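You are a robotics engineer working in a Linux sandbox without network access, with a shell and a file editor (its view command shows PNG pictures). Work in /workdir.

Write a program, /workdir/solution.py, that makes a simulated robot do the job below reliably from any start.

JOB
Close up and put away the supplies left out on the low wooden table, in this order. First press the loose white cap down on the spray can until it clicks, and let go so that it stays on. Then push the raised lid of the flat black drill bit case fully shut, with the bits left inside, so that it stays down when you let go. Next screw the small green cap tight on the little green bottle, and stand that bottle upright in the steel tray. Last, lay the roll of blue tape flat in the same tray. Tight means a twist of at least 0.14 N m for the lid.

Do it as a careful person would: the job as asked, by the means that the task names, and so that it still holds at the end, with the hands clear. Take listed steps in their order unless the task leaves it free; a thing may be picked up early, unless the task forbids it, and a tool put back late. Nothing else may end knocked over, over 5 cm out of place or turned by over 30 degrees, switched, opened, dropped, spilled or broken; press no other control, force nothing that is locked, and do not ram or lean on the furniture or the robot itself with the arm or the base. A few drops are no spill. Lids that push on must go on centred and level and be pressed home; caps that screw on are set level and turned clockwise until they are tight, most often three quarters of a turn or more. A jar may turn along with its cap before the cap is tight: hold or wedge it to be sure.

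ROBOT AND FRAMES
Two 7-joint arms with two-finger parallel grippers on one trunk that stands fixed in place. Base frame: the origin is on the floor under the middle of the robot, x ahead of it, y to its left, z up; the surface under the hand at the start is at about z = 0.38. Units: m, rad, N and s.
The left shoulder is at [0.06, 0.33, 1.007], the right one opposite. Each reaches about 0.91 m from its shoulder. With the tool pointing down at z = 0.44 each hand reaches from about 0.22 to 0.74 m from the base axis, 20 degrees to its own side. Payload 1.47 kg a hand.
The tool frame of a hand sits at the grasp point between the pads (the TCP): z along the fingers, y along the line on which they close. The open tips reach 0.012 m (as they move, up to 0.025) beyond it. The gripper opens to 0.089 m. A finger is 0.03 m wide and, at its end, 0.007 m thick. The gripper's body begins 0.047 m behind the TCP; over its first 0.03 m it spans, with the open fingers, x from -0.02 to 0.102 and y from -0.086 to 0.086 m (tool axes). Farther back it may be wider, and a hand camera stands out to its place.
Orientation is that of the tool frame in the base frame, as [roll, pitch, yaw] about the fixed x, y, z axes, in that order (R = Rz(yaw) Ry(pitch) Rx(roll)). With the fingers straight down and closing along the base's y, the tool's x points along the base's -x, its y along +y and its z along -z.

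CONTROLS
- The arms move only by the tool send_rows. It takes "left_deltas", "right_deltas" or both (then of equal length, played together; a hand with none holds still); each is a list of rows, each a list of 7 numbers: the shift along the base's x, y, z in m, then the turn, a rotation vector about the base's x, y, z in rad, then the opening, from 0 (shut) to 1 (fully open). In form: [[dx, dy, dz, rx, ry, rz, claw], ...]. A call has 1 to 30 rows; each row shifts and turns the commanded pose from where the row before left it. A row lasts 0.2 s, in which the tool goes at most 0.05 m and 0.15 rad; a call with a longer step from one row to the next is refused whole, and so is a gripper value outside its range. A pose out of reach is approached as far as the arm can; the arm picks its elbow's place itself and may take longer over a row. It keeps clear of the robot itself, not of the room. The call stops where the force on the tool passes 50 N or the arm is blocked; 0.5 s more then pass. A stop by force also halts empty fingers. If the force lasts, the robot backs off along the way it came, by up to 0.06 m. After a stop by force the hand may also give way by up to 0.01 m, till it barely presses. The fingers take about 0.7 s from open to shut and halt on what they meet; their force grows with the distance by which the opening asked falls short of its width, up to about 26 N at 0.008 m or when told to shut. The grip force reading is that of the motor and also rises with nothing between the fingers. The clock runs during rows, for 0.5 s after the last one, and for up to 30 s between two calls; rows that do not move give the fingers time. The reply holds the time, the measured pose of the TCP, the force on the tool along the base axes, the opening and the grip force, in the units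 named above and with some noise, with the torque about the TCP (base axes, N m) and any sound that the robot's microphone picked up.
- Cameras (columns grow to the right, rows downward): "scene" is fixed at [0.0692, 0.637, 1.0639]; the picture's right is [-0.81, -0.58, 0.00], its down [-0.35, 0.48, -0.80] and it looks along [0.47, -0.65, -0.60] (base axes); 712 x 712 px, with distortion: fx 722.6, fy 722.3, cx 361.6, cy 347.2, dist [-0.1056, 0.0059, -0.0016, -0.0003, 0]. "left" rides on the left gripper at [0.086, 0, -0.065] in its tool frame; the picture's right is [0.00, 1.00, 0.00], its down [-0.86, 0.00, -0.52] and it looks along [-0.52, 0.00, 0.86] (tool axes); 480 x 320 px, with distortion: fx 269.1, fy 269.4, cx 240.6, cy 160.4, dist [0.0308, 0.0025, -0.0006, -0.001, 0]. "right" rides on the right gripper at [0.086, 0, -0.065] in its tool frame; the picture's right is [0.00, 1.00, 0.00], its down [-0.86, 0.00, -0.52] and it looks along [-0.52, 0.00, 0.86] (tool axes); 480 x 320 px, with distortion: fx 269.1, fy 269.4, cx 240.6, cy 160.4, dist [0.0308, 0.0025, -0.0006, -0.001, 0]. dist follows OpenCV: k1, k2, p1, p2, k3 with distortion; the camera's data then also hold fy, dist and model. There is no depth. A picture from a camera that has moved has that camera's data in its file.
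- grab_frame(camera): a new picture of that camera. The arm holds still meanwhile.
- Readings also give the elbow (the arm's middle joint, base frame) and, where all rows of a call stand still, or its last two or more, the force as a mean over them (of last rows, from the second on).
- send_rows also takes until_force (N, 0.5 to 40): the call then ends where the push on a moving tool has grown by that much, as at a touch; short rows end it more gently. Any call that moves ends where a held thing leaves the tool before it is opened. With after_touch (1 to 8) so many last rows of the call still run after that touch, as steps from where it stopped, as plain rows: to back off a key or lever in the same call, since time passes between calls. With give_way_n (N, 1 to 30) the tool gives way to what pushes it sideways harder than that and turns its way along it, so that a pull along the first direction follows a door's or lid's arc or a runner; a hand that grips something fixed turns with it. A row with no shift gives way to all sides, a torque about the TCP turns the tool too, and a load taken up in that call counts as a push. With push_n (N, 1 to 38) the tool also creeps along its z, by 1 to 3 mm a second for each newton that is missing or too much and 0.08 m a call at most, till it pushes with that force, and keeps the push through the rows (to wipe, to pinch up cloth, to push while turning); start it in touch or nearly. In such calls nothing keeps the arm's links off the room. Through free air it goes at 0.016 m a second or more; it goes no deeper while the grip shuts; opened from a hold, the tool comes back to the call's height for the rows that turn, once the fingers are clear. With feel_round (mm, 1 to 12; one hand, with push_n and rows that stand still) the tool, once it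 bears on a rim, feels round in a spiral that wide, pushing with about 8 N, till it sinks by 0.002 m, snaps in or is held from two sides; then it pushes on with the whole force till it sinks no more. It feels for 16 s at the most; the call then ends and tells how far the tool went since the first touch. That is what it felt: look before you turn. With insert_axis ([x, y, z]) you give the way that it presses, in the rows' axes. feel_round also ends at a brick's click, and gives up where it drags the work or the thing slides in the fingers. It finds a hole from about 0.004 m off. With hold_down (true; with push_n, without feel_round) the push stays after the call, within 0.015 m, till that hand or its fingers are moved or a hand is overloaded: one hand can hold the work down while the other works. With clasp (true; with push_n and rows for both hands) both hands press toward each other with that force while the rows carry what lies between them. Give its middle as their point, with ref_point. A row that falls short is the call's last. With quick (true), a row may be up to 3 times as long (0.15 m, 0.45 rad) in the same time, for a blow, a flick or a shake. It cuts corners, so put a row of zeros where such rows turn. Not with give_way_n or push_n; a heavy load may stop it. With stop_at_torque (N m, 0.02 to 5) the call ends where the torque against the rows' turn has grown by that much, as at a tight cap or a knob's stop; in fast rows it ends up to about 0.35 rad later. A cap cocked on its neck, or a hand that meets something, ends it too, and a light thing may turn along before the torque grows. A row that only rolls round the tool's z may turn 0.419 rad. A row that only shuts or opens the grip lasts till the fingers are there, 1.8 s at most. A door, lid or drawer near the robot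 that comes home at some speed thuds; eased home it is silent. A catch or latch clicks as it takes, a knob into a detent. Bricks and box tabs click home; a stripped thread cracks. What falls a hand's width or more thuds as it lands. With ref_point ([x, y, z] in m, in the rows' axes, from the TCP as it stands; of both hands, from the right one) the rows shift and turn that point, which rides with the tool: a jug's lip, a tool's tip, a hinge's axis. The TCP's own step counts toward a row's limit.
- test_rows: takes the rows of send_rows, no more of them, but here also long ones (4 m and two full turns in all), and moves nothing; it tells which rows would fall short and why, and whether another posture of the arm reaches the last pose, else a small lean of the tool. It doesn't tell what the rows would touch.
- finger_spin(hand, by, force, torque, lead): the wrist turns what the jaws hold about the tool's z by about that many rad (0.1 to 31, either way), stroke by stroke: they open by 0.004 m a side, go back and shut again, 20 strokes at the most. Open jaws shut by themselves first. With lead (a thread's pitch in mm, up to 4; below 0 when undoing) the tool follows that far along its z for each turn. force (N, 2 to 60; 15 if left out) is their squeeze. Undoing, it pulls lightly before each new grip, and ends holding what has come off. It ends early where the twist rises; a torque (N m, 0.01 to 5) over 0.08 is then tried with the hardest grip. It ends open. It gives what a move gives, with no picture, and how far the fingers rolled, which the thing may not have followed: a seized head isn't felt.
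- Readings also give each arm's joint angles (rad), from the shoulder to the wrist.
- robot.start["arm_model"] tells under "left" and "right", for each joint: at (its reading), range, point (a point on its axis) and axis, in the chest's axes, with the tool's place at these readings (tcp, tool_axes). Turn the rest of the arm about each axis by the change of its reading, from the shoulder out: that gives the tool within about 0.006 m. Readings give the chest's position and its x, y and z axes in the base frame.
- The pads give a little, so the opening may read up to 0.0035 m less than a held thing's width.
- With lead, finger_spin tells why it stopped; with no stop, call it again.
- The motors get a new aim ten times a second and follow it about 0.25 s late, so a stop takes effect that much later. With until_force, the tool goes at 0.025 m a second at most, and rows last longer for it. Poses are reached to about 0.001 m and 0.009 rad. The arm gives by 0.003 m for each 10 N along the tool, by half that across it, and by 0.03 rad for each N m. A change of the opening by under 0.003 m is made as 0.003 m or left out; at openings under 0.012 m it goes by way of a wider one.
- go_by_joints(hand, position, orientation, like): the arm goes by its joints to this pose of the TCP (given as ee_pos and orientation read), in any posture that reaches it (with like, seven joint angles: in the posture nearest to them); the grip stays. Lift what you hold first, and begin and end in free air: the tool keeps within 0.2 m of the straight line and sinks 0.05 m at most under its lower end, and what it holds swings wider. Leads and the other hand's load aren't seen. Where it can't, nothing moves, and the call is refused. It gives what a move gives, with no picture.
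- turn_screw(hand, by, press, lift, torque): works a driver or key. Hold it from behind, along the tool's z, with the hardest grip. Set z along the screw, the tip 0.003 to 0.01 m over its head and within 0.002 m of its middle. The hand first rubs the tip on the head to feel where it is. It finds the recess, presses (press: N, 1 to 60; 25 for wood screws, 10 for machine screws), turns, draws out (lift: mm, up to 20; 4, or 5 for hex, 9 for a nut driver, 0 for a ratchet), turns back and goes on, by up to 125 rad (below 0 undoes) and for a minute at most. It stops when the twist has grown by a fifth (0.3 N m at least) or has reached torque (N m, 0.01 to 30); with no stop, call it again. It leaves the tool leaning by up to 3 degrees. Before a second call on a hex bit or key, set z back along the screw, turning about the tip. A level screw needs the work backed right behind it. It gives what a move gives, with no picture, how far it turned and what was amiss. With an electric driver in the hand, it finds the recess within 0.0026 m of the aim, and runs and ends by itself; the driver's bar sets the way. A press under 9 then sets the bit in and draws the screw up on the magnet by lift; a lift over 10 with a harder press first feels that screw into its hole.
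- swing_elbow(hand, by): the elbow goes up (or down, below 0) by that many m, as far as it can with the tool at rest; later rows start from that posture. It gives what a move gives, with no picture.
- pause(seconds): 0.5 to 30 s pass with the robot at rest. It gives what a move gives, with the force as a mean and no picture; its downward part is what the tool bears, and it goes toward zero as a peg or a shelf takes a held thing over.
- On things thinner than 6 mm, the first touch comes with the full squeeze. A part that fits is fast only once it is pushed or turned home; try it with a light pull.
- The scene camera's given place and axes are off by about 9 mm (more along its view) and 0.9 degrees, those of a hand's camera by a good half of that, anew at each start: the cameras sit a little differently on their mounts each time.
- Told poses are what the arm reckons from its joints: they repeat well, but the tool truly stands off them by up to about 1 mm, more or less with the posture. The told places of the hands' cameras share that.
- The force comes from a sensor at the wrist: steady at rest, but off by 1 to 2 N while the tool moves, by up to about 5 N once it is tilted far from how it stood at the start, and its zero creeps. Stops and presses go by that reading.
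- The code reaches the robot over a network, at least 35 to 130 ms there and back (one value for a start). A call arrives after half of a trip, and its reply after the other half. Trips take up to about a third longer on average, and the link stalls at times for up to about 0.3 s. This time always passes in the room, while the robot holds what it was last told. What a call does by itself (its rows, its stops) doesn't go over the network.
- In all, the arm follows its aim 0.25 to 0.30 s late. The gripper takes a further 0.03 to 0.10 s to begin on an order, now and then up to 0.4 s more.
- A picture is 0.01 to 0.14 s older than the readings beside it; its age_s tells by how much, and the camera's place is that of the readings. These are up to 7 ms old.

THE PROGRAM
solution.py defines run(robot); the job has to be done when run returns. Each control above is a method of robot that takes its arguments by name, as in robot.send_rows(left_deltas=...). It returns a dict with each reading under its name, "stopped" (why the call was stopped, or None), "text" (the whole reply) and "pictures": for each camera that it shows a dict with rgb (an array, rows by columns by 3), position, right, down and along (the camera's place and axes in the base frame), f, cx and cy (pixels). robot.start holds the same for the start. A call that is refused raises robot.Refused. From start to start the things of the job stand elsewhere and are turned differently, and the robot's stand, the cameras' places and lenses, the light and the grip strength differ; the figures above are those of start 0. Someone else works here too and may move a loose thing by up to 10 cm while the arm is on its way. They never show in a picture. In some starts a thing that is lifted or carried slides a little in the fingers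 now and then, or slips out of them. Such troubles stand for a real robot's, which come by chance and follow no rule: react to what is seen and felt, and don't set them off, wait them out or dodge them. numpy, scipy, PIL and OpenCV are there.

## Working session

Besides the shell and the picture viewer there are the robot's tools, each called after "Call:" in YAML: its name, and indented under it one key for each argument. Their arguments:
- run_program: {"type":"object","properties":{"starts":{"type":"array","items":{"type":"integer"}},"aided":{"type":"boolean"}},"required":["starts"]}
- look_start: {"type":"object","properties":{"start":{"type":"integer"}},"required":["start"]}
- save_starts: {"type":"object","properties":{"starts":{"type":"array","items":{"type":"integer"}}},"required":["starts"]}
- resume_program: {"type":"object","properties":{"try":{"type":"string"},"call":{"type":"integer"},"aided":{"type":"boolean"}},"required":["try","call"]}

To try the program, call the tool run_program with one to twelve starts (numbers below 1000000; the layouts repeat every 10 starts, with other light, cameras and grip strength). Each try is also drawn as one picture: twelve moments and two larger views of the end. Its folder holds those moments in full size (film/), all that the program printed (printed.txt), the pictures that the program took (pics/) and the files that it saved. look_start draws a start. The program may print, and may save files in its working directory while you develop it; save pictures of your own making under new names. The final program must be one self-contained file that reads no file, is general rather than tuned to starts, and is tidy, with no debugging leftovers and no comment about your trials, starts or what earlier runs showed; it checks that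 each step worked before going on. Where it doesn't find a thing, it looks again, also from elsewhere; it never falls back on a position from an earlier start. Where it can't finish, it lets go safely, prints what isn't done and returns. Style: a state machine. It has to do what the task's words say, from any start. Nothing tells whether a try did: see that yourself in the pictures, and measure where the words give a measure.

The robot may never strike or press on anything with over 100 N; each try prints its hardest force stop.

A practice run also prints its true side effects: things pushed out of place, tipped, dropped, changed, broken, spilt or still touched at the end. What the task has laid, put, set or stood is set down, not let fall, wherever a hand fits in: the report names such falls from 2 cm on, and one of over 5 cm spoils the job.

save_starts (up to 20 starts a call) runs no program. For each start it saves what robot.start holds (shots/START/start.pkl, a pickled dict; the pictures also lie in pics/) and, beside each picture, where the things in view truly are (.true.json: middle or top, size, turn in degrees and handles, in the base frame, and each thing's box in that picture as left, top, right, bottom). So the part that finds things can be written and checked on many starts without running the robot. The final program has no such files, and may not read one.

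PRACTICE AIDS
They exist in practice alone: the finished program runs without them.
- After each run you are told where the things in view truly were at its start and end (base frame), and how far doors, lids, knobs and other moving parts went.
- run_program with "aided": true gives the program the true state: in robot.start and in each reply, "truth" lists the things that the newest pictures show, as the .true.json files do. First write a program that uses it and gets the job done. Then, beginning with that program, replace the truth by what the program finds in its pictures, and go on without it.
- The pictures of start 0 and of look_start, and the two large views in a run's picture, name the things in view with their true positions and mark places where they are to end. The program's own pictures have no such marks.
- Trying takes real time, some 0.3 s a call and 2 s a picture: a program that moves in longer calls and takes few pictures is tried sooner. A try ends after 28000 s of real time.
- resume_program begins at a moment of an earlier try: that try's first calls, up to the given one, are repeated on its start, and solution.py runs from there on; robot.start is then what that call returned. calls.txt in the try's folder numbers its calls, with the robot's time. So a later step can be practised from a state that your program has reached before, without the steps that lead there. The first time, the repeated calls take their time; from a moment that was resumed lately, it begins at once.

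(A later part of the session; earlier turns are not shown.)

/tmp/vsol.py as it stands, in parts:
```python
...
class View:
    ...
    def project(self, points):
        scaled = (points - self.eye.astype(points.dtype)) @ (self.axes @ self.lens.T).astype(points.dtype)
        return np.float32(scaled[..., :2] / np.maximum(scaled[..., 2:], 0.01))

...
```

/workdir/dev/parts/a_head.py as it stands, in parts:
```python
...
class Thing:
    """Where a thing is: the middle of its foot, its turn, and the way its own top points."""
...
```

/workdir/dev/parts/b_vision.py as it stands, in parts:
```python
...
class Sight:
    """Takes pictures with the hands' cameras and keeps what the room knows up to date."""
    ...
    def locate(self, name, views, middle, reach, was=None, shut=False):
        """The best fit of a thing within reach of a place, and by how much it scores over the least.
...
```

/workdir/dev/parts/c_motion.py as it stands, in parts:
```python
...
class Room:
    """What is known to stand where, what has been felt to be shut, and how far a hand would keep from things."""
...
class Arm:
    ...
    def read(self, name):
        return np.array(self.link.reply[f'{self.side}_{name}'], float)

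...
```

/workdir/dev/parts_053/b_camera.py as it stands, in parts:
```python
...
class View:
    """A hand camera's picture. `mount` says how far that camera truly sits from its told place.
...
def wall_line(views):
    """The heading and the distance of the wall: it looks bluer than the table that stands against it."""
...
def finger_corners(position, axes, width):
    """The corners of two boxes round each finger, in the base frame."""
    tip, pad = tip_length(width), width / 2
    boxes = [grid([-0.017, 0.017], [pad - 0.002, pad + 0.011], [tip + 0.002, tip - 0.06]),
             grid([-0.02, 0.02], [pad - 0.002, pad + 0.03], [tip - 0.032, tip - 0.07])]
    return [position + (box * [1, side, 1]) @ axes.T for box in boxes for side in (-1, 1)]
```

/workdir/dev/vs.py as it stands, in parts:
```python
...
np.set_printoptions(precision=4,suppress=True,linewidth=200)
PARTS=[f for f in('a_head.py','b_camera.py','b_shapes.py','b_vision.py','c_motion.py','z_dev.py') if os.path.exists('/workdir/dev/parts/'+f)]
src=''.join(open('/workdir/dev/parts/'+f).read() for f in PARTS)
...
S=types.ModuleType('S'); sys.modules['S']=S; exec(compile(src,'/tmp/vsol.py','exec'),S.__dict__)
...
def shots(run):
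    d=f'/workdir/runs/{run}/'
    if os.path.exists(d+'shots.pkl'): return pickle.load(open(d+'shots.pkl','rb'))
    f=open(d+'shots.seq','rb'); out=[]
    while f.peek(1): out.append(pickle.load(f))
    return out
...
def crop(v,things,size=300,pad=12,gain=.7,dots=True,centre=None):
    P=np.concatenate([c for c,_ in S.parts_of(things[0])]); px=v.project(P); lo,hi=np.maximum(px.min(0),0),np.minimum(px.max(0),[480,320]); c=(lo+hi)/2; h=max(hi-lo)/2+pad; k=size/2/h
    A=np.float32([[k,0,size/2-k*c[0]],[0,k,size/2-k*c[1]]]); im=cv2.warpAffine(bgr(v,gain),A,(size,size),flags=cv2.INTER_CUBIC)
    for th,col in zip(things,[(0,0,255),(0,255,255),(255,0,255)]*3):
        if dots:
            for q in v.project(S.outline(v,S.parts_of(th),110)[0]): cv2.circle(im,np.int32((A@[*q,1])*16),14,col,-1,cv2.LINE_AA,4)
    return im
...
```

```bash
cd /workdir/dev; sed -n 451,880p parts/d_job.py; cat parts/z_dev.py
```

```text
    def free_spots(self, name, near, count=4):
        spots = self.room.spots(0.02)
        roomy = np.minimum(self.room.free_radius(spots, [name]) - RADIUS[name], 0.04)
        return spots[np.argsort(apart(spots, near) - 8 * roomy)[:count]]

    def easy_spots(self, name, arms):
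        """Free places at which each of these arms can take a thing from straight above."""
        spots = self.free_spots(name, np.mean([arm.home for arm in arms], 0), 60)
        load = grasp_of(name, 0.0, self.things[name].closed)
        cost = [max(self.table_options(arm, load, spot)[0][0] for arm in arms) for spot in spots]
        return spots[np.argsort(cost)[:6]]

    # -------------------------------------------------- states

    def survey(self):
        self.look_round()
        if ONLY_SURVEY: return State.END  #DEV
        return self.next_step()

    def turning_options(self, arm, load):
        """Options for setting down a load that the left hand has turned back, or is to turn back next.

        That hand can lean far backward only with its wrist turned a good quarter of the way round.
        """
        spots, yaws = self.room.spots(0.025), yaws_of(arm.side)[::2]
        spots = spots[self.room.free_radius(spots, [load.name]) > RADIUS[load.name] + 0.01]
        points = spots + foot_height(load.name, load.fallen) * UP
        paths = self.placings(arm, load, points, 0.03, yaws)
        ends, outward = paths[:, -1], bearing('left', paths[:, -1])
        twists = wrap(ends[:, 3] + np.pi * (load.fallen < 0) - outward - 2.6) + 2.6
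        extra = np.where((ends[:, 4] < -LEAN) & (np.abs(twists - 1.85) > 0.5), np.inf, 0.0)
        if load.fallen:
            again = grasp_of(load.name, LEAN, load.closed, abs(load.fallen))
            grasps = again.pose_at(np.repeat(points, len(yaws), 0), outward + twists)
            extra += np.minimum(self.room.cost('left', descent(grasps, 0.07, 0.0), FULL, [load.name]), 25.0)
        paths = np.concatenate([moved(paths[:, :1], tilt=max(-ends[0, 4], 0.0)), paths], 1)
        return self.options(arm, paths, load.release, extra=extra, load=load)

    def set_upright(self):
        """Turns a fallen thing back by a quarter turn: the hand leans one way to take it, the other to set it down."""
        def turned_back(arm, load):
            return self.turning_options(arm, replace(load, fallen=load.fallen - 1))

        name = next(name for name, thing in self.things.items() if thing.fallen)
        for _ in range(3):
            try:
                self.take(name, turned_back, [self.left], [LEAN])
            except NoWay:
                print('  setback (note) relay', name)  #DEV
                self.set_on_table(self.take(name, self.turning_options), self.turning_options)
            else:
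                self.left.load.fallen -= 1
                self.set_on_table(self.left, self.turning_options)
                return self.next_step()
        raise Setback(f'there is no room to set the {name} upright')

    def can_options(self, arm, load):
        paths = self.placings(arm, load, self.things[CAN].at + CAP_SEAT[CAN] * UP, 0.06)
        return self.options(arm, paths, FULL, [CAN], load=load)

    def fetch_white_cap(self):
        self.fetch(WHITE_CAP, self.can_options)
        return State.FIT_WHITE_CAP

    def put_on(self, arm, body, plan, clearance, settle):
        """Lowers the cap in hand till it sits on its can or bottle; `settle` helps it if it stays too high."""
        name = arm.load.name
        for _ in range(3):
            _, path = self.approach(body, plan)
            seat = TABLE + CAP_SEAT[body]
            if self.lower(arm, np.append(self.things[body].at[:2], seat), path[0, 3], clearance, body):
                if settle(arm.foot[2] - seat):
                    return
            arm.go(moved(arm.aim, up=max(0.0, path[0, 2] - arm.aim[2])))
        raise Setback(f'the {name} does not come down on the {body}')

    def fit_white_cap(self):
        """Sets the cap on the can, presses it till it snaps, lets go and sees that it stays."""
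        arm = next(arm for arm in self.arms if arm.load)
        self.put_on(arm, CAN, lambda: self.can_options(arm, arm.load), 0.04, lambda height: abs(height) < 0.009)
        self.felt_shut[CAN] = self.press(arm, 17.0, 0.014)
        arm.grip(FULL)
        self.things[CAN].closed = True
        arm.go(moved(arm.aim, up=0.07))
        if not self.sight.find(CAN, [self.sight.look(arm)]) or not self.things[CAN].closed:
            self.felt_shut[CAN] = False
            raise Setback('the white cap did not stay on the can')
        return self.next_step()

    def press(self, arm, force, depth):
        """Presses down by steps till it snaps or the force is reached, and eases off. Returns whether it snapped."""
        rest, start = arm.read('contact_force')[2], arm.aim[2]
        while not self.link.snapped and start - arm.aim[2] < depth and arm.read('contact_force')[2] - rest < force:
            arm.nudge(up=-0.002)
        snapped = self.link.snapped
        arm.nudge(up=max(arm.pose[2] - arm.aim[2], 0.0), rows=2)
        return snapped

    def press_white_cap(self):
        """Presses home, with shut fingers, a cap that is on the can but was not heard to snap."""
        top = CAP_SEAT[CAN] + HEIGHT[WHITE_CAP]

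        def plan():
            options = []
            for arm, tilt in itertools.product(self.arms, TILTS):
                tips = pose_of(self.things[CAN].at + UP * (top + 0.015 * np.sin(tilt)), yaws_of(arm.side), tilt)
                tips = moved(drawn_back(tips, tip_length(0.0)), 0.012 * np.sign(tilt) * heading(tips[:, 3]))
                options += self.options(arm, descent(tips, 0.05, 0.0), FULL, [CAN])
            return options

        arm, path = self.approach(CAN, plan)
        arm.grip(0.0)
        if arm.feel(moved(path[-1], up=-0.006)):
            snapped = self.press(arm, 30.0, 0.024)
            self.felt_shut[CAN] = snapped or arm.pose[2] - path[-1, 2] < 0.0015
        arm.go(path[0])
        arm.grip(FULL)
        if not self.felt_shut[CAN]:
            raise Setback('the white cap does not go home')
        return self.next_step()

    def lid_options(self):
        """Paths that begin over the case, come down behind its lid and sweep the lid shut."""
        case, options = self.things[CASE], []
        back = heading(case.yaw)
        angles = np.radians([90, 90, 90, 70, 50, 30, 15, 0])[:, None]
        lid = case.at + CASE_SIZE[0] * back + (CASE_SIZE[2] + 0.005) * UP
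        lid = lid + 0.044 * (np.sin(angles) * UP - np.cos(angles) * back) + (0.012 + 0.004 * np.sin(angles)) * back
        lid[:2] += (0.018 - 0.056 * min(np.cos(case.lid), 0.0)) * back
        lid[0] += 0.06 * UP
        lid[-1] = lid[-2] * [1, 1, 0] + (TABLE + 0.0255) * UP
        for arm, tilt, aside in itertools.product(self.arms, TILTS[:4], (-0.035, 0.0, 0.035)):
            yaws = yaws_of(arm.side)[:, None]
            sweep = pose_of(lid + aside * heading(case.yaw + np.pi / 2) + 0.015 * np.sin(tilt) * UP, yaws, tilt)
            sweep = drawn_back(sweep, tip_length(0.0))
            above = drawn_back(pose_of(case.at + CASE_SIZE[2] * UP, yaws, tilt), 0.135)
            extra = 0.5 * np.abs(np.sin(yaws[:, 0] - case.yaw)) + 15 * abs(aside)
            extra += self.room.cost(arm.side, above, FULL, [CASE])
            paths = np.concatenate([above, (above + sweep[:, :1]) / 2, sweep], 1)
            options += self.options(arm, paths, 0.0, [CASE], extra)
        return options

    def shut_case(self):
        """Sweeps the lid over, presses it down, and checks it by its height and by sight."""
        arm, (above, _, over, behind, *arc, shut) = self.approach(CASE, self.lid_options)
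        arm.grip(0.0)
        arm.go(over)
        if arm.feel(behind):
            arm.go(over)
            raise Setback('something is in the way behind the lid')
        arm.feel(*arc, force=8.0)
        touched = arm.feel(moved(shut, up=-0.006))
        if touched:
            self.press(arm, 10.0, 0.012)
        self.felt_shut[CASE] = touched and -0.004 < arm.pose[2] - shut[2] < 0.002
        arm.go(moved(arm.aim, up=0.06), above)
        arm.grip(FULL)
        if not (self.sight.find(CASE, [self.sight.look(arm)]) and self.things[CASE].closed and self.felt_shut[CASE]):
            raise Setback('the lid of the case is not down')
        return self.next_step()

    def holds(self, spots, margin, worst=np.inf):
        """Yields spots, and paths to them, at which the right hand can hold the bottle while the left one screws."""
        rows = np.array([[*spot, bearing('right', spot) + off_line, tilt] for spot in spots
                         for off_line in np.arange(-0.9, -0.25, 0.075) for tilt in (0.87, 0.96)])
        spot, yaw, tilt = rows[:, :3], rows[:, 3], rows[:, 4]
        cost = 4 * np.abs(apart(spot, SHOULDER['right']) - 0.54)
        cost += np.abs(yaw - bearing('right', spot) + 0.5) + 4 * (0.96 - tilt)
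        cost += self.room.cost('right', hold_path(spot, yaw, tilt), FULL, [BOTTLE])
        cost += self.room.cost('left', screw_path(spot, yaw), 0.04, [BOTTLE, GREEN_CAP, 'right'])
        if GREEN_CAP in self.things:
            cost += 60 * np.clip(0.12 - apart(spot, self.things[GREEN_CAP].at), 0, None)
        cost += sum(10 * (apart(spot, other) < 0.03) for other in self.awkward)
        for i in np.argsort(cost)[:300]:
            if cost[i] >= worst:
                return
            hold = hold_path(spot[i], yaw[i], tilt[i])
            joints = self.hold_posture(spot[i], hold, margin)
            if joints is not None:
                print('    hold', rows[i], 'cost %.2f' % cost[i], 'rank', (cost < cost[i]).sum(), joints.round(1))  #DEV
                yield spot[i], hold, joints

    def hold_posture(self, spot, hold, margin):
        """The right arm's joints at the start of a hold that leaves the left arm room to screw, or None."""
        left, right = self.arms
        aside, strokes = aside_of(hold), screw_path(spot, hold[-1, 3])
        ready = [left.home, self.room.parking['left'], moved(aside, up=0.13), aside]
        trail, screwer = left.trail(left.chain.straight(left.home), ready, self.room)
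        if trail is not None:
            joints = left.chain.swung(trail[-1], aside, ELBOW_OUT)
            _, screwer = left.trail(joints, [aside, moved(strokes[0], up=0.06), *strokes], self.room)
        for third in () if screwer is None else HOLDER_ELBOWS:
            trail, holder = right.trail(right.chain.slanted(hold[0], third), hold, self.room)
            if trail is not None and min(right.chain.margins(trail).min(), trail[:, 5].min()) > margin:
                gap = min(link_gap(screwer, holder[-1]).min(), right.gap_by_joints(trail[0], self.room))
                if gap > 0.02 + margin / 15:
                    return trail[0]
        return None

    def spot_to_hold(self, spots, margin=0.22, worst=np.inf):
        """The best of these spots at which the bottle can be held in more than one way, or None."""
        ways = collections.Counter()
        for spot, _, _ in self.holds(spots, margin, worst):
            ways[tuple(spot)] += 1
            if ways[tuple(spot)] == 2:
                return tuple(spot)
        return None

    def stage_bottle(self):
        """Brings bottle and cap to where the two hands can work on them."""
        closed = self.things[BOTTLE].closed
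        if not closed:
            paths = self.placings(self.left, grasp_of(GREEN_CAP, 0.0), self.things[GREEN_CAP].at, 0.07)
            if self.room.cost('left', paths, 0.05, [GREEN_CAP]).min() > 8:
                self.shift(GREEN_CAP, self.easy_spots(GREEN_CAP, [self.left]))
        if self.room.in_tray(BOTTLE) or not self.spot_to_hold([self.things[BOTTLE].at], worst=5.0):
            self.shift(BOTTLE, self.new_spot_to_hold())
        return State.HOLD_BOTTLE if closed else State.FETCH_GREEN_CAP

    def new_spot_to_hold(self):
        for spacing, margin in ((0.02, 0.22), (0.012, 0.22), (0.012, 0.13)):
            spots = self.room.spots(spacing)
            spot = self.spot_to_hold(spots[self.room.free_radius(spots, [BOTTLE]) > RADIUS[BOTTLE] + 0.015], margin)
            if spot:
                return np.array(spot)
        raise Setback('there is no room to hold the bottle')

    def fetch_green_cap(self):
        self.take(GREEN_CAP, lambda arm, load: [(0.0, arm, arm.home[None])], [self.left], [0.0])
        return State.HOLD_BOTTLE

    def hold_bottle(self):
        """Takes the standing bottle by its body with the right hand, and gets the left one ready to screw."""
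        arm, bottle = self.right, self.things[BOTTLE]
        self.unwind(*self.arms)
        self.park(self.left)
        _, path, joints = next(itertools.chain(self.holds([bottle.at], 0.2), self.holds([bottle.at], 0.08)), [None] * 3)
        self.awkward.append(bottle.at)
        if path is None:
            raise Setback('the bottle cannot be held where it stands')
        arm.take_up(path[0], joints)
        self.hold = path
        for pose in self.hold[1:3]:
            arm.go(pose)
            if not self.sight.confirm(BOTTLE, self.sight.look(arm), 0.012):
                raise Setback('the bottle is not where it stood')
            self.things[BOTTLE] = bottle
        if arm.feel(*self.hold[3:], force=5.0):
            raise Setback('the holding hand met something')
        arm.settle(self.hold[-1])
        if abs(arm.grip(0.0) - 2 * RADIUS[BOTTLE]) > 0.005:
            raise Setback('the bottle is not between the fingers')
        self.awkward.pop()
        self.sight.faint.add(BOTTLE)
        if not self.travel(self.left, [aside_of(self.hold)]):
            raise Setback('the screwing hand cannot get ready')
        self.left.swing(ELBOW_OUT)
        return State.SEAT_GREEN_CAP if self.left.load else State.TIGHTEN

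    def let_bottle_go(self):
        left, right = self.arms
        if left.pose[2] < 0.7 and self.travel(left, [aside_of(self.hold)]):
            left.swing(ELBOW_UP)
        self.park(left)
        path, self.hold = self.hold, None
        self.sight.faint.discard(BOTTLE)
        right.grip(FULL)
        right.go(*[pose for pose in path[-2::-1] if pose[2] > right.pose[2]])
        right.straighten()
        self.unwind(left)

    def neck_options(self):
        return [(0.0, self.left, screw_path(self.things[BOTTLE].at, self.hold[-1, 3]))]

    def seat_green_cap(self):
        """Lowers the cap on the neck; where it lands on the rim, it feels round till it sinks."""
        def settle(height):
            if 0.004 < height < 0.014:
                arm.nudge(rows=2, push_n=8, feel_round=4)
            return abs(arm.foot[2] - TABLE - CAP_SEAT[BOTTLE]) < 0.004

        arm = self.left
        self.put_on(arm, BOTTLE, self.neck_options, 0.02, settle)
        self.things[BOTTLE].at = np.append(arm.foot[:2], TABLE)
        self.things[BOTTLE].closed, self.felt_shut[BOTTLE], self.screwed = True, False, 0.0
        arm.grip(0.04)
        return State.TIGHTEN

    def tighten(self):
        """Turns the cap clockwise, stroke by stroke, till the wrist feels the twist of a tight cap."""
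        arm = self.left
        path = screw_path(self.things[BOTTLE].at, self.hold[-1, 3])
        if apart(arm.pose, path[0]) > 0.01:
            _, path = self.approach(BOTTLE, self.neck_options)
            arm.grip(0.04)
        start, twist = path[1], 0.0
        for _ in range(14):
            sunk = 0.0025 * min(self.screwed / 4.7, 1.0)
            arm.settle(moved(start, up=-0.0005 - sunk))
            rest = arm.read('torque')[2]
            if abs(arm.grip(0.0) - 2 * RADIUS[GREEN_CAP]) > 0.003:
                raise Setback('the green cap is not between the fingers')
            stopped = twist > 0.08 or arm.nudge(-0.0004, -2 * STROKE, 8, stop_at_torque=0.13)
            twist = arm.read('torque')[2] - rest
            while (stopped or twist > 0.08) and twist < TIGHT and start[3] - arm.pose[3] < 2 * STROKE + 0.1:
                arm.nudge(yaw=-0.04)
                twist = arm.read('torque')[2] - rest
            self.screwed += start[3] - arm.pose[3]
            print('    screwed %.2f twist %.2f holder %.2f' % (self.screwed, twist, self.right.read('torque')[2]))  #DEV
            arm.grip(0.04)
            if twist >= TIGHT:
                break
        else:
            raise Setback('the green cap does not get tight')
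        if self.screwed < 2.5:
            raise Setback('the green cap is cocked')
        self.felt_shut[BOTTLE] = True
        arm.go(moved(arm.aim, up=0.07))
        self.let_bottle_go()
        return self.next_step()

    def tray_points(self, name):
        """Places on the tray's floor for a thing, clear of the walls and of what lies there."""
        tray = self.things[TRAY]
        x, y = np.subtract(TRAY_FLOOR[:2], RADIUS[name] + 0.005)
        inward = np.arange(4 if name == TAPE else 1) * 0.004
        across = np.linspace(-y, y, 5) if name == TAPE else [-y / 2, 0.0, y / 2]
        local = grid(np.outer([-1, 1], np.subtract(x, inward)).ravel(), across, [TRAY_FLOOR[2]])
        return tray.at + local @ turned(tray.yaw).T

    def tray_options(self, arm, load, points, extra):
        paths = self.placings(arm, load, points, 0.04)
        return self.options(arm, paths, load.release, (), np.repeat(extra, len(paths) // len(points)), load)

    def room_for_tape(self, point):
        """What it would cost to lay the tape in the tray with the bottle standing on this point."""
        bottle = self.things.get(BOTTLE)
        self.things[BOTTLE] = Thing(BOTTLE, point, closed=True)
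        points = self.tray_points(TAPE)
        points = points[apart(points, point) > 0.06]
        load, extra = grasp_of(TAPE, 0.0), np.zeros(len(points))
        cost = min(self.tray_options(arm, load, points, extra)[0][0] for arm in self.arms)
        self.things.pop(BOTTLE)
        if bottle:
            self.things[BOTTLE] = bottle
        return min(cost, 50.0)

    def stow(self, name):
        """Takes a thing and sets it on the tray's floor, on another place if something is in the way."""
        def choices():
            points = self.tray_points(name)
            if name == TAPE:
                points = points[apart(points, self.things[BOTTLE].at) > 0.055]
                if not (len(points) and self.room.in_tray(BOTTLE)):
                    raise Setback('the tray is not where it stood')
            extra = np.array([0.0 if name == TAPE else self.room_for_tape(point) for point in points])
            return points, extra + sum(30 * np.exp(-apart(points, point) / 0.008) for point in blocked)

        blocked = []
        places = choices()
        arm = self.fetch(name, lambda arm, load: self.tray_options(arm, load, *places))
        for _ in range(3):
            _, path = self.approach(TRAY, lambda: self.tray_options(arm, arm.load, *choices()))
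            if self.set_down(arm, path, TRAY):
                if not self.room.in_tray(name):
                    raise Setback(f'the {name} is not in the tray')
                return self.next_step()
            blocked.append(arm.foot)
        raise Setback(f'the {name} does not come down on the floor of the tray')

    def stow_bottle(self):
        return self.stow(BOTTLE)

    def stow_tape(self):
        room_left = (apart(self.tray_points(TAPE), self.things[BOTTLE].at) > 0.06).any()
        return self.stow(TAPE) if room_left else State.STOW_BOTTLE

    def check(self):
        """Looks over the whole table once more, with the hands clear of it."""
        self.unwind()
        self.look_round()
        if self.open_steps():
            raise Setback(self.open_steps()[0][1])
        print('the job is done')
        return State.END

    def free_hands(self):
        """Lets go of the bottle, sets down what is held, and parks both hands open."""
        for arm in self.arms:
            if not arm.load and not (arm is self.right and self.hold is not None):
                arm.grip(max(arm.width, arm.read('opening') + 0.012))
        if self.hold is not None:
            self.let_bottle_go()
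        for arm in self.arms:
            if arm.load:
                spots = self.free_spots(arm.load.name, [max(arm.pose[0], 0.42), arm.pose[1]])
                self.set_on_table(arm, partial(self.table_options, spots=spots))
        for arm in self.arms:
            self.park(arm)
            arm.grip(FULL)

    def recover(self):
        self.free_hands()
        return State.SURVEY

    def let_down_here(self):
        """Lowers what is still in a hand straight down till something bears it, and lets go."""
        for arm in self.arms:
            if arm.load and arm.feel(moved(arm.aim, up=TABLE - 0.01 - arm.foot[2]), force=3.0):
                arm.grip(arm.load.release)
                arm.go(moved(arm.aim, up=0.08))

    def give_up(self):
        for letting_go in (self.free_hands, self.let_down_here):
            try:
                letting_go()
            except TROUBLES as setback:
                print(f'  setback: {setback}')
        for _, words in self.open_steps():
            print(f'not done: {words}')
        return State.END


def run(robot):
    Job(robot).run()


STD=('time','left_ee','left_ori','left_con','left_tor','left_ope','left_fin','left_joint ','left_elb','right_ee','right_ori','right_con','right_tor','right_ope','right_fin','right_joint ','right_elb','chest','left joints','right joints')
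np.set_printoptions(precision=4, suppress=True, linewidth=200)
def trace(link, control, a):
    l = link.reply; h = a.get('hand') or ('left' if 'left_deltas' in a else 'right')
    extra = [x[:150] for x in l['text'].split('\n') if not x.startswith(STD + ('stops so', 'left_mean', 'right_mean'))]
    R = Rotation.from_euler('xyz', l[h+'_orientation']).as_matrix()
    print('   ', h[0], l['time'], l[h+'_ee_pos'], 'yaw %.2f tilt %.2f' % (np.arctan2(-R[0,1], R[1,1]), np.arccos(-R[2,2])), 'F', l[h+'_contact_force'], 'Tz', l[h+'_torque'][2], 'o', l[h+'_opening'], 'q', np.round(l[h+'_joint angles'], 1).tolist(), *extra)
ONLY_SURVEY = False
import pickle
SHOTS, TRUE = [], {}
TNAMES = {'spray can': CAN, 'empty oil bottle': BOTTLE, 'insulating tape': TAPE, 'parts tray': TRAY}
def record(sight, arm, r):
    SHOTS.append(dict(cam=arm.side, pic=r['pictures'][arm.side], truth=r.get('truth'), pose=(arm.pose[:3], arm.axes), opening=float(arm.read('opening')), load=arm.load and arm.load.name, held=arm.load and vars(arm.load.held(arm)), tag='', mount=sight.mounts[arm.side].copy(), known={n: dict(vars(t)) for n, t in sight.things.items()}))
    pickle.dump(SHOTS[-1], open('shots.seq', 'ab'))
    print('    look', len(SHOTS) - 1)
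    for t in r.get('truth') or []:
        n = (WHITE_CAP if max(t['size']) > 0.04 else GREEN_CAP) if t['name'] == 'lid' else TNAMES.get(t['name'], t['name'])
        if n in RADIUS and n in TRUE and (apart(t['centre'], TRUE[n]['centre']) > 0.004 and not (arm.load and arm.load.name == n) or abs(t['tilt'] - TRUE[n]['tilt']) > 1): print('    truth', n, t['centre'], 'tilt', t['tilt'])
        TRUE[n] = t
def report(sight, views, best, scores, reach):
    t = TRUE.get(best.name)
    print('    SEE', best.name, 'reach', reach, best.at, 'yaw %.2f' % best.yaw * (best.name in (CASE, TRAY)), 'closed' * best.closed, np.round(scores, 2), '' if t is None else 'err %s' % np.round(1000 * (best.at - t['centre'])[:2], 1))
def report_load(sight, arm, view, seen):
    held = view.load; t = TRUE.get(held.name); R = turned(arm.pose[3])
    print('    HELD', held.name, *(['unseen'] if not seen else ['%.2f' % seen.score, np.round(1000 * (seen.at - held.at) @ R, 1), 'lean %.2f' % (seen.axis @ R[:, 0])]), '' if t is None else 'true %s tilt %s' % (np.round(1000 * (t['centre'] - held.at - UP * t['size'][2] / 2) @ R, 1), t['tilt']))
```

```bash
cd /workdir/dev; cat > v30.py <<'EOF'
"""upright caps with `dropped` set: how are they judged?"""
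import sys
from vs import *
src2=''.join(open('/workdir/dev/parts/'+f).read() for f in ('a_head.py','b_camera.py','b_shapes.py','b_vision.py','c_motion.py'))
runs=sorted(os.path.basename(os.path.dirname(f)) for f in glob.glob('/workdir/runs/*/shots.seq'))
runs=[r for r in runs if r[:3] in sys.argv[1].split(',')]
for run in runs:
    sh=shots(run)
    if len(sh)<14: continue
    mounts={'left':np.zeros(6),'right':np.zeros(6)}
    V=[]
    for s in sh[:14]:
        v=S.View(s['pic'],mounts[s['cam']],S.finger_corners(np.array(s['pose'][0]),s['pose'][1],s.get('opening') or .0888)); v.load=None; v.shot=s; V.append(v)
    k=next(i for i,s in enumerate(sh) if s.get('known'))
    if k>13: continue
    for s in sh[k:k+8]: mounts[s['cam']][:]=s['mount']
    for s in sh[k:]:
        mounts[s['cam']][:]=s['mount']
    room=S.Room(); room.wall=S.wall_line(V[:k]); sight=S.Sight(None,room)
    for n,t in sh[k]['known'].items(): room.things[n]=S.Thing(**t)
    out=[]
    def rep(sight,views,best,scores,reach): out.append((best.fallen,np.round(scores,2).tolist()))
    S.report=rep
    sight.dropped={S.WHITE_CAP,S.BOTTLE}
    t=time.time()
    for name in (S.WHITE_CAP,S.BOTTLE):
        at=room.things[name].at
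        sight.locate(name,V[2:k],at,0.1)
        if name==S.WHITE_CAP:
            for v in V[k:k+2]: sight.locate(name,[v],at,0.05)
    print(run,k,*out,'%.0fs'%(time.time()-t),flush=True)
EOF
OMP_NUM_THREADS=1 timeout 560 python3 v30.py 052 & OMP_NUM_THREADS=1 timeout 560 python3 v30.py 049 > /tmp/o49.txt; wait; cat /tmp/o49.txt
```

```text
    wall (np.float32(180.25577), (np.float64(-0.5799999999999992), np.float64(0.6300000000000002)))
052_start300 10 (2, [0.7, 0.66, 1.0]) (0, [0.61, 0.99, 0.93]) (0, [0.53, 0.99, 0.57]) (0, [0.7, 1.0, 0.76, -0.57, -0.23]) 10s
    wall (np.float32(183.04146), (np.float64(-0.5699999999999992), np.float64(0.6330000000000002)))
052_start310 10 (2, [0.63, 0.71, 1.0]) (0, [0.66, 0.99, 0.14]) (0, [0.61, 0.99, -0.06]) (0, [0.73, 1.0, 0.73, -0.44, -0.23]) 10s
    wall (np.float32(177.58528), (np.float64(-0.5699999999999992), np.float64(0.6330000000000002)))
052_start311 10 (2, [0.66, 0.69, 1.0]) (0, [0.64, 0.99, 0.68]) (0, [0.58, 0.99, 0.29]) (0, [0.76, 1.0, 0.68, -0.5, -0.29]) 10s
    wall (np.float32(176.0463), (np.float64(-0.5699999999999992), np.float64(0.6480000000000002)))
052_start312 10 (0, [0.65, 1.0, 0.97]) (0, [0.68, 0.99, 0.06]) (0, [0.66, 0.99, -0.2]) (0, [0.69, 1.0, 0.61, -0.66, -0.39]) 10s
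    wall (np.float32(171.65294), (np.float64(-0.5799999999999992), np.float64(0.6030000000000002)))
052_start314 10 (2, [0.59, 0.65, 1.0]) (2, [0.53, 0.8, 0.99]) (0, [0.42, 0.99, 0.43]) (0, [0.74, 1.0, 0.68, -0.48, -0.28]) 11s
    wall (np.float32(171.03897), (np.float64(-0.5699999999999992), np.float64(0.6090000000000002)))
052_start315 10 (2, [0.59, 0.78, 1.0]) (0, [0.66, 0.99, 0.5]) (0, [0.64, 0.99, 0.39]) (0, [0.71, 1.0, 0.79, -0.61, -0.23]) 11s
    wall (np.float32(183.43019), (np.float64(-0.5799999999999992), np.float64(0.6300000000000002)))
052_start316 10 (2, [0.6, 0.73, 1.0]) (0, [0.63, 0.99, 0.13]) (0, [0.66, 0.99, -0.32]) (0, [0.76, 1.0, 0.66, -0.57, -0.32]) 11s
    wall (np.float32(187.67444), (np.float64(-0.5699999999999992), np.float64(0.5790000000000002)))
052_start317 10 (2, [0.59, 0.72, 1.0]) (0, [0.64, 0.99, 0.9]) (0, [0.56, 0.99, 0.71]) (0, [0.67, 1.0, 0.54, -0.55, -0.41]) 9s
    wall (np.float32(180.39731), (np.float64(-0.5799999999999992), np.float64(0.6300000000000002)))
052_start319 10 (2, [0.67, 0.77, 1.0]) (0, [0.63, 0.99, 0.19]) (0, [0.55, 0.99, -0.19]) (0, [0.65, 1.0, 0.7, -0.81, -0.47]) 11s
    wall (np.float32(167.53041), (np.float64(-0.5799999999999992), np.float64(0.6330000000000002)))
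052_start320 10 (2, [0.57, 0.69, 1.0]) (0, [0.66, 0.99, 0.53]) (0, [0.63, 0.99, -0.09]) (0, [0.67, 1.0, 0.65, -0.55, -0.3]) 9s
    wall (np.float32(197.85132), (np.float64(-0.5699999999999992), np.float64(0.5790000000000002)))
052_start323 10 (2, [0.6, 0.68, 1.0]) (0, [0.6, 0.99, 0.77]) (0, [0.57, 0.99, 0.58]) (0, [0.59, 1.0, 0.65, -0.82, -0.62]) 9s
    wall (np.float32(107.985916), (np.float64(-0.5699999999999992), np.float64(0.7410000000000003)))
052_start328 10 (2, [0.5, 0.98, 0.99]) (0, [0.67, 0.99, 0.41]) (0, [0.55, 0.99, 0.03]) (0, [0.75, 1.0, 0.92, -0.44, -0.17]) 8s
    wall (np.float32(179.28177), (np.float64(-0.5799999999999992), np.float64(0.6300000000000002)))
049_start300 10 (2, [0.7, 0.67, 1.0]) (0, [0.58, 0.99, 0.73]) (0, [0.52, 0.99, 0.39]) (0, [0.7, 1.0, 0.78, -0.59, -0.26]) 10s
    wall (np.float32(158.40129), (np.float64(-0.5699999999999992), np.float64(0.6360000000000002)))
049_start301 10 (2, [0.56, 0.77, 0.99]) (0, [0.58, 0.99, 0.48]) (0, [0.56, 0.99, -0.33]) (0, [0.7, 1.0, 0.67, -0.63, -0.42]) 10s
    wall (np.float32(185.45595), (np.float64(-0.5699999999999992), np.float64(0.6480000000000002)))
049_start302 10 (2, [0.61, 0.91, 1.0]) (0, [0.62, 0.99, 0.36]) (0, [0.61, 0.99, -0.04]) (0, [0.71, 1.0, 0.65, -0.61, -0.39]) 10s
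    wall (np.float32(208.67517), (np.float64(-0.5799999999999992), np.float64(0.5790000000000002)))
049_start303 10 (2, [0.63, 0.63, 1.0]) (0, [0.63, 0.99, 0.61]) (0, [0.55, 0.99, 0.65]) (0, [0.7, 1.0, 0.7, -0.49, -0.36]) 9s
    wall (np.float32(179.45708), (np.float64(-0.5599999999999992), np.float64(0.6090000000000002)))
049_start304 10 (2, [0.58, 0.85, 1.0]) (0, [0.57, 0.99, 0.27]) (0, [0.53, 0.99, -0.03]) (0, [0.72, 1.0, 0.68, -0.54, -0.3]) 11s
    wall (np.float32(172.74028), (np.float64(-0.5699999999999992), np.float64(0.6090000000000002)))
049_start305 10 (2, [0.58, 0.77, 1.0]) (0, [0.65, 0.99, 0.49]) (0, [0.59, 0.99, 0.2]) (0, [0.74, 1.0, 0.68, -0.6, -0.28]) 11s
    wall (np.float32(187.66966), (np.float64(-0.5699999999999992), np.float64(0.6330000000000002)))
049_start306 10 (2, [0.61, 0.68, 1.0]) (0, [0.61, 0.99, 0.72]) (0, [0.6, 0.99, 0.48]) (0, [0.78, 1.0, 0.75, -0.48, -0.25]) 11s
    wall (np.float32(208.26968), (np.float64(-0.5599999999999992), np.float64(0.5820000000000002)))
049_start307 10 (2, [0.6, 0.67, 1.0]) (0, [0.66, 0.99, 0.54]) (0, [0.56, 0.99, 0.85]) (0, [0.73, 1.0, 0.55, -0.58, -0.41]) 9s
    wall (np.float32(122.71289), (np.float64(-0.5699999999999992), np.float64(0.7380000000000003)))
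049_start308 10 (0, [0.59, 0.99, 0.97]) (0, [0.69, 0.99, 0.27]) (0, [0.61, 0.99, -0.06]) (0, [0.76, 1.0, 0.94, -0.49, -0.16]) 9s
    wall (np.float32(182.45627), (np.float64(-0.5699999999999992), np.float64(0.6330000000000002)))
049_start309 10 (2, [0.65, 0.7, 1.0]) (0, [0.67, 0.99, 0.6]) (0, [0.57, 0.99, -0.04]) (0, [0.7, 1.0, 0.72, -0.61, -0.34]) 11s
    wall (np.float32(207.46703), (np.float64(-0.5699999999999992), np.float64(0.5790000000000002)))
049_start313 10 (2, [0.51, 0.68, 0.99]) (0, [0.66, 0.99, 0.28]) (0, [0.61, 0.99, -0.3]) (0, [0.75, 1.0, 0.7, -0.45, -0.36]) 9s
    wall (np.float32(128.29385), (np.float64(-0.5699999999999992), np.float64(0.7410000000000003)))
049_start318 10 (2, [0.61, 0.82, 1.0]) (0, [0.7, 0.99, 0.83]) (0, [0.6, 0.99, 0.46]) (0, [0.76, 1.0, 0.92, -0.55, -0.21]) 8s
```

```bash
cd /workdir/dev; cat > v31.py <<'EOF'
import sys
from vs import *
def prep(run):
    sh=shots(run)
    mounts={'left':np.zeros(6),'right':np.zeros(6)}
    V=[]
    for s in sh[:14]:
        v=S.View(s['pic'],mounts[s['cam']],S.finger_corners(np.array(s['pose'][0]),s['pose'][1],s.get('opening') or .0888)); v.load=None; v.shot=s; V.append(v)
    k=next(i for i,s in enumerate(sh) if s.get('known'))
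    for s in sh[k:]: mounts[s['cam']][:]=s['mount']
    return V,k,{n:S.Thing(**t) for n,t in sh[k]['known'].items()}
if __name__=='__main__':
  rows=[]
  for run in sys.argv[1:]:
    V,k,T=prep(run); cap=T[S.WHITE_CAP]; ims=[]
    for v in V[2:k+2]:
        p=v.project(cap.at[None]*[1,1,0]+[0,0,.405])[0]
        if 10<p[0]<470 and 10<p[1]<310: ims.append(crop(v,[cap],size=190,dots=False))
    ims=ims[-8:]; ims+= [ims[0]*0]*(8-len(ims))
    rows.append(np.hstack(ims))
  cv2.imwrite('/workdir/pics/m0.png',np.vstack(rows))
EOF
ls /workdir/runs | grep 054; python3 v31.py 054_start410 052_start300 052_start314 052_start328 049_start303
```

```text
054_start410
```

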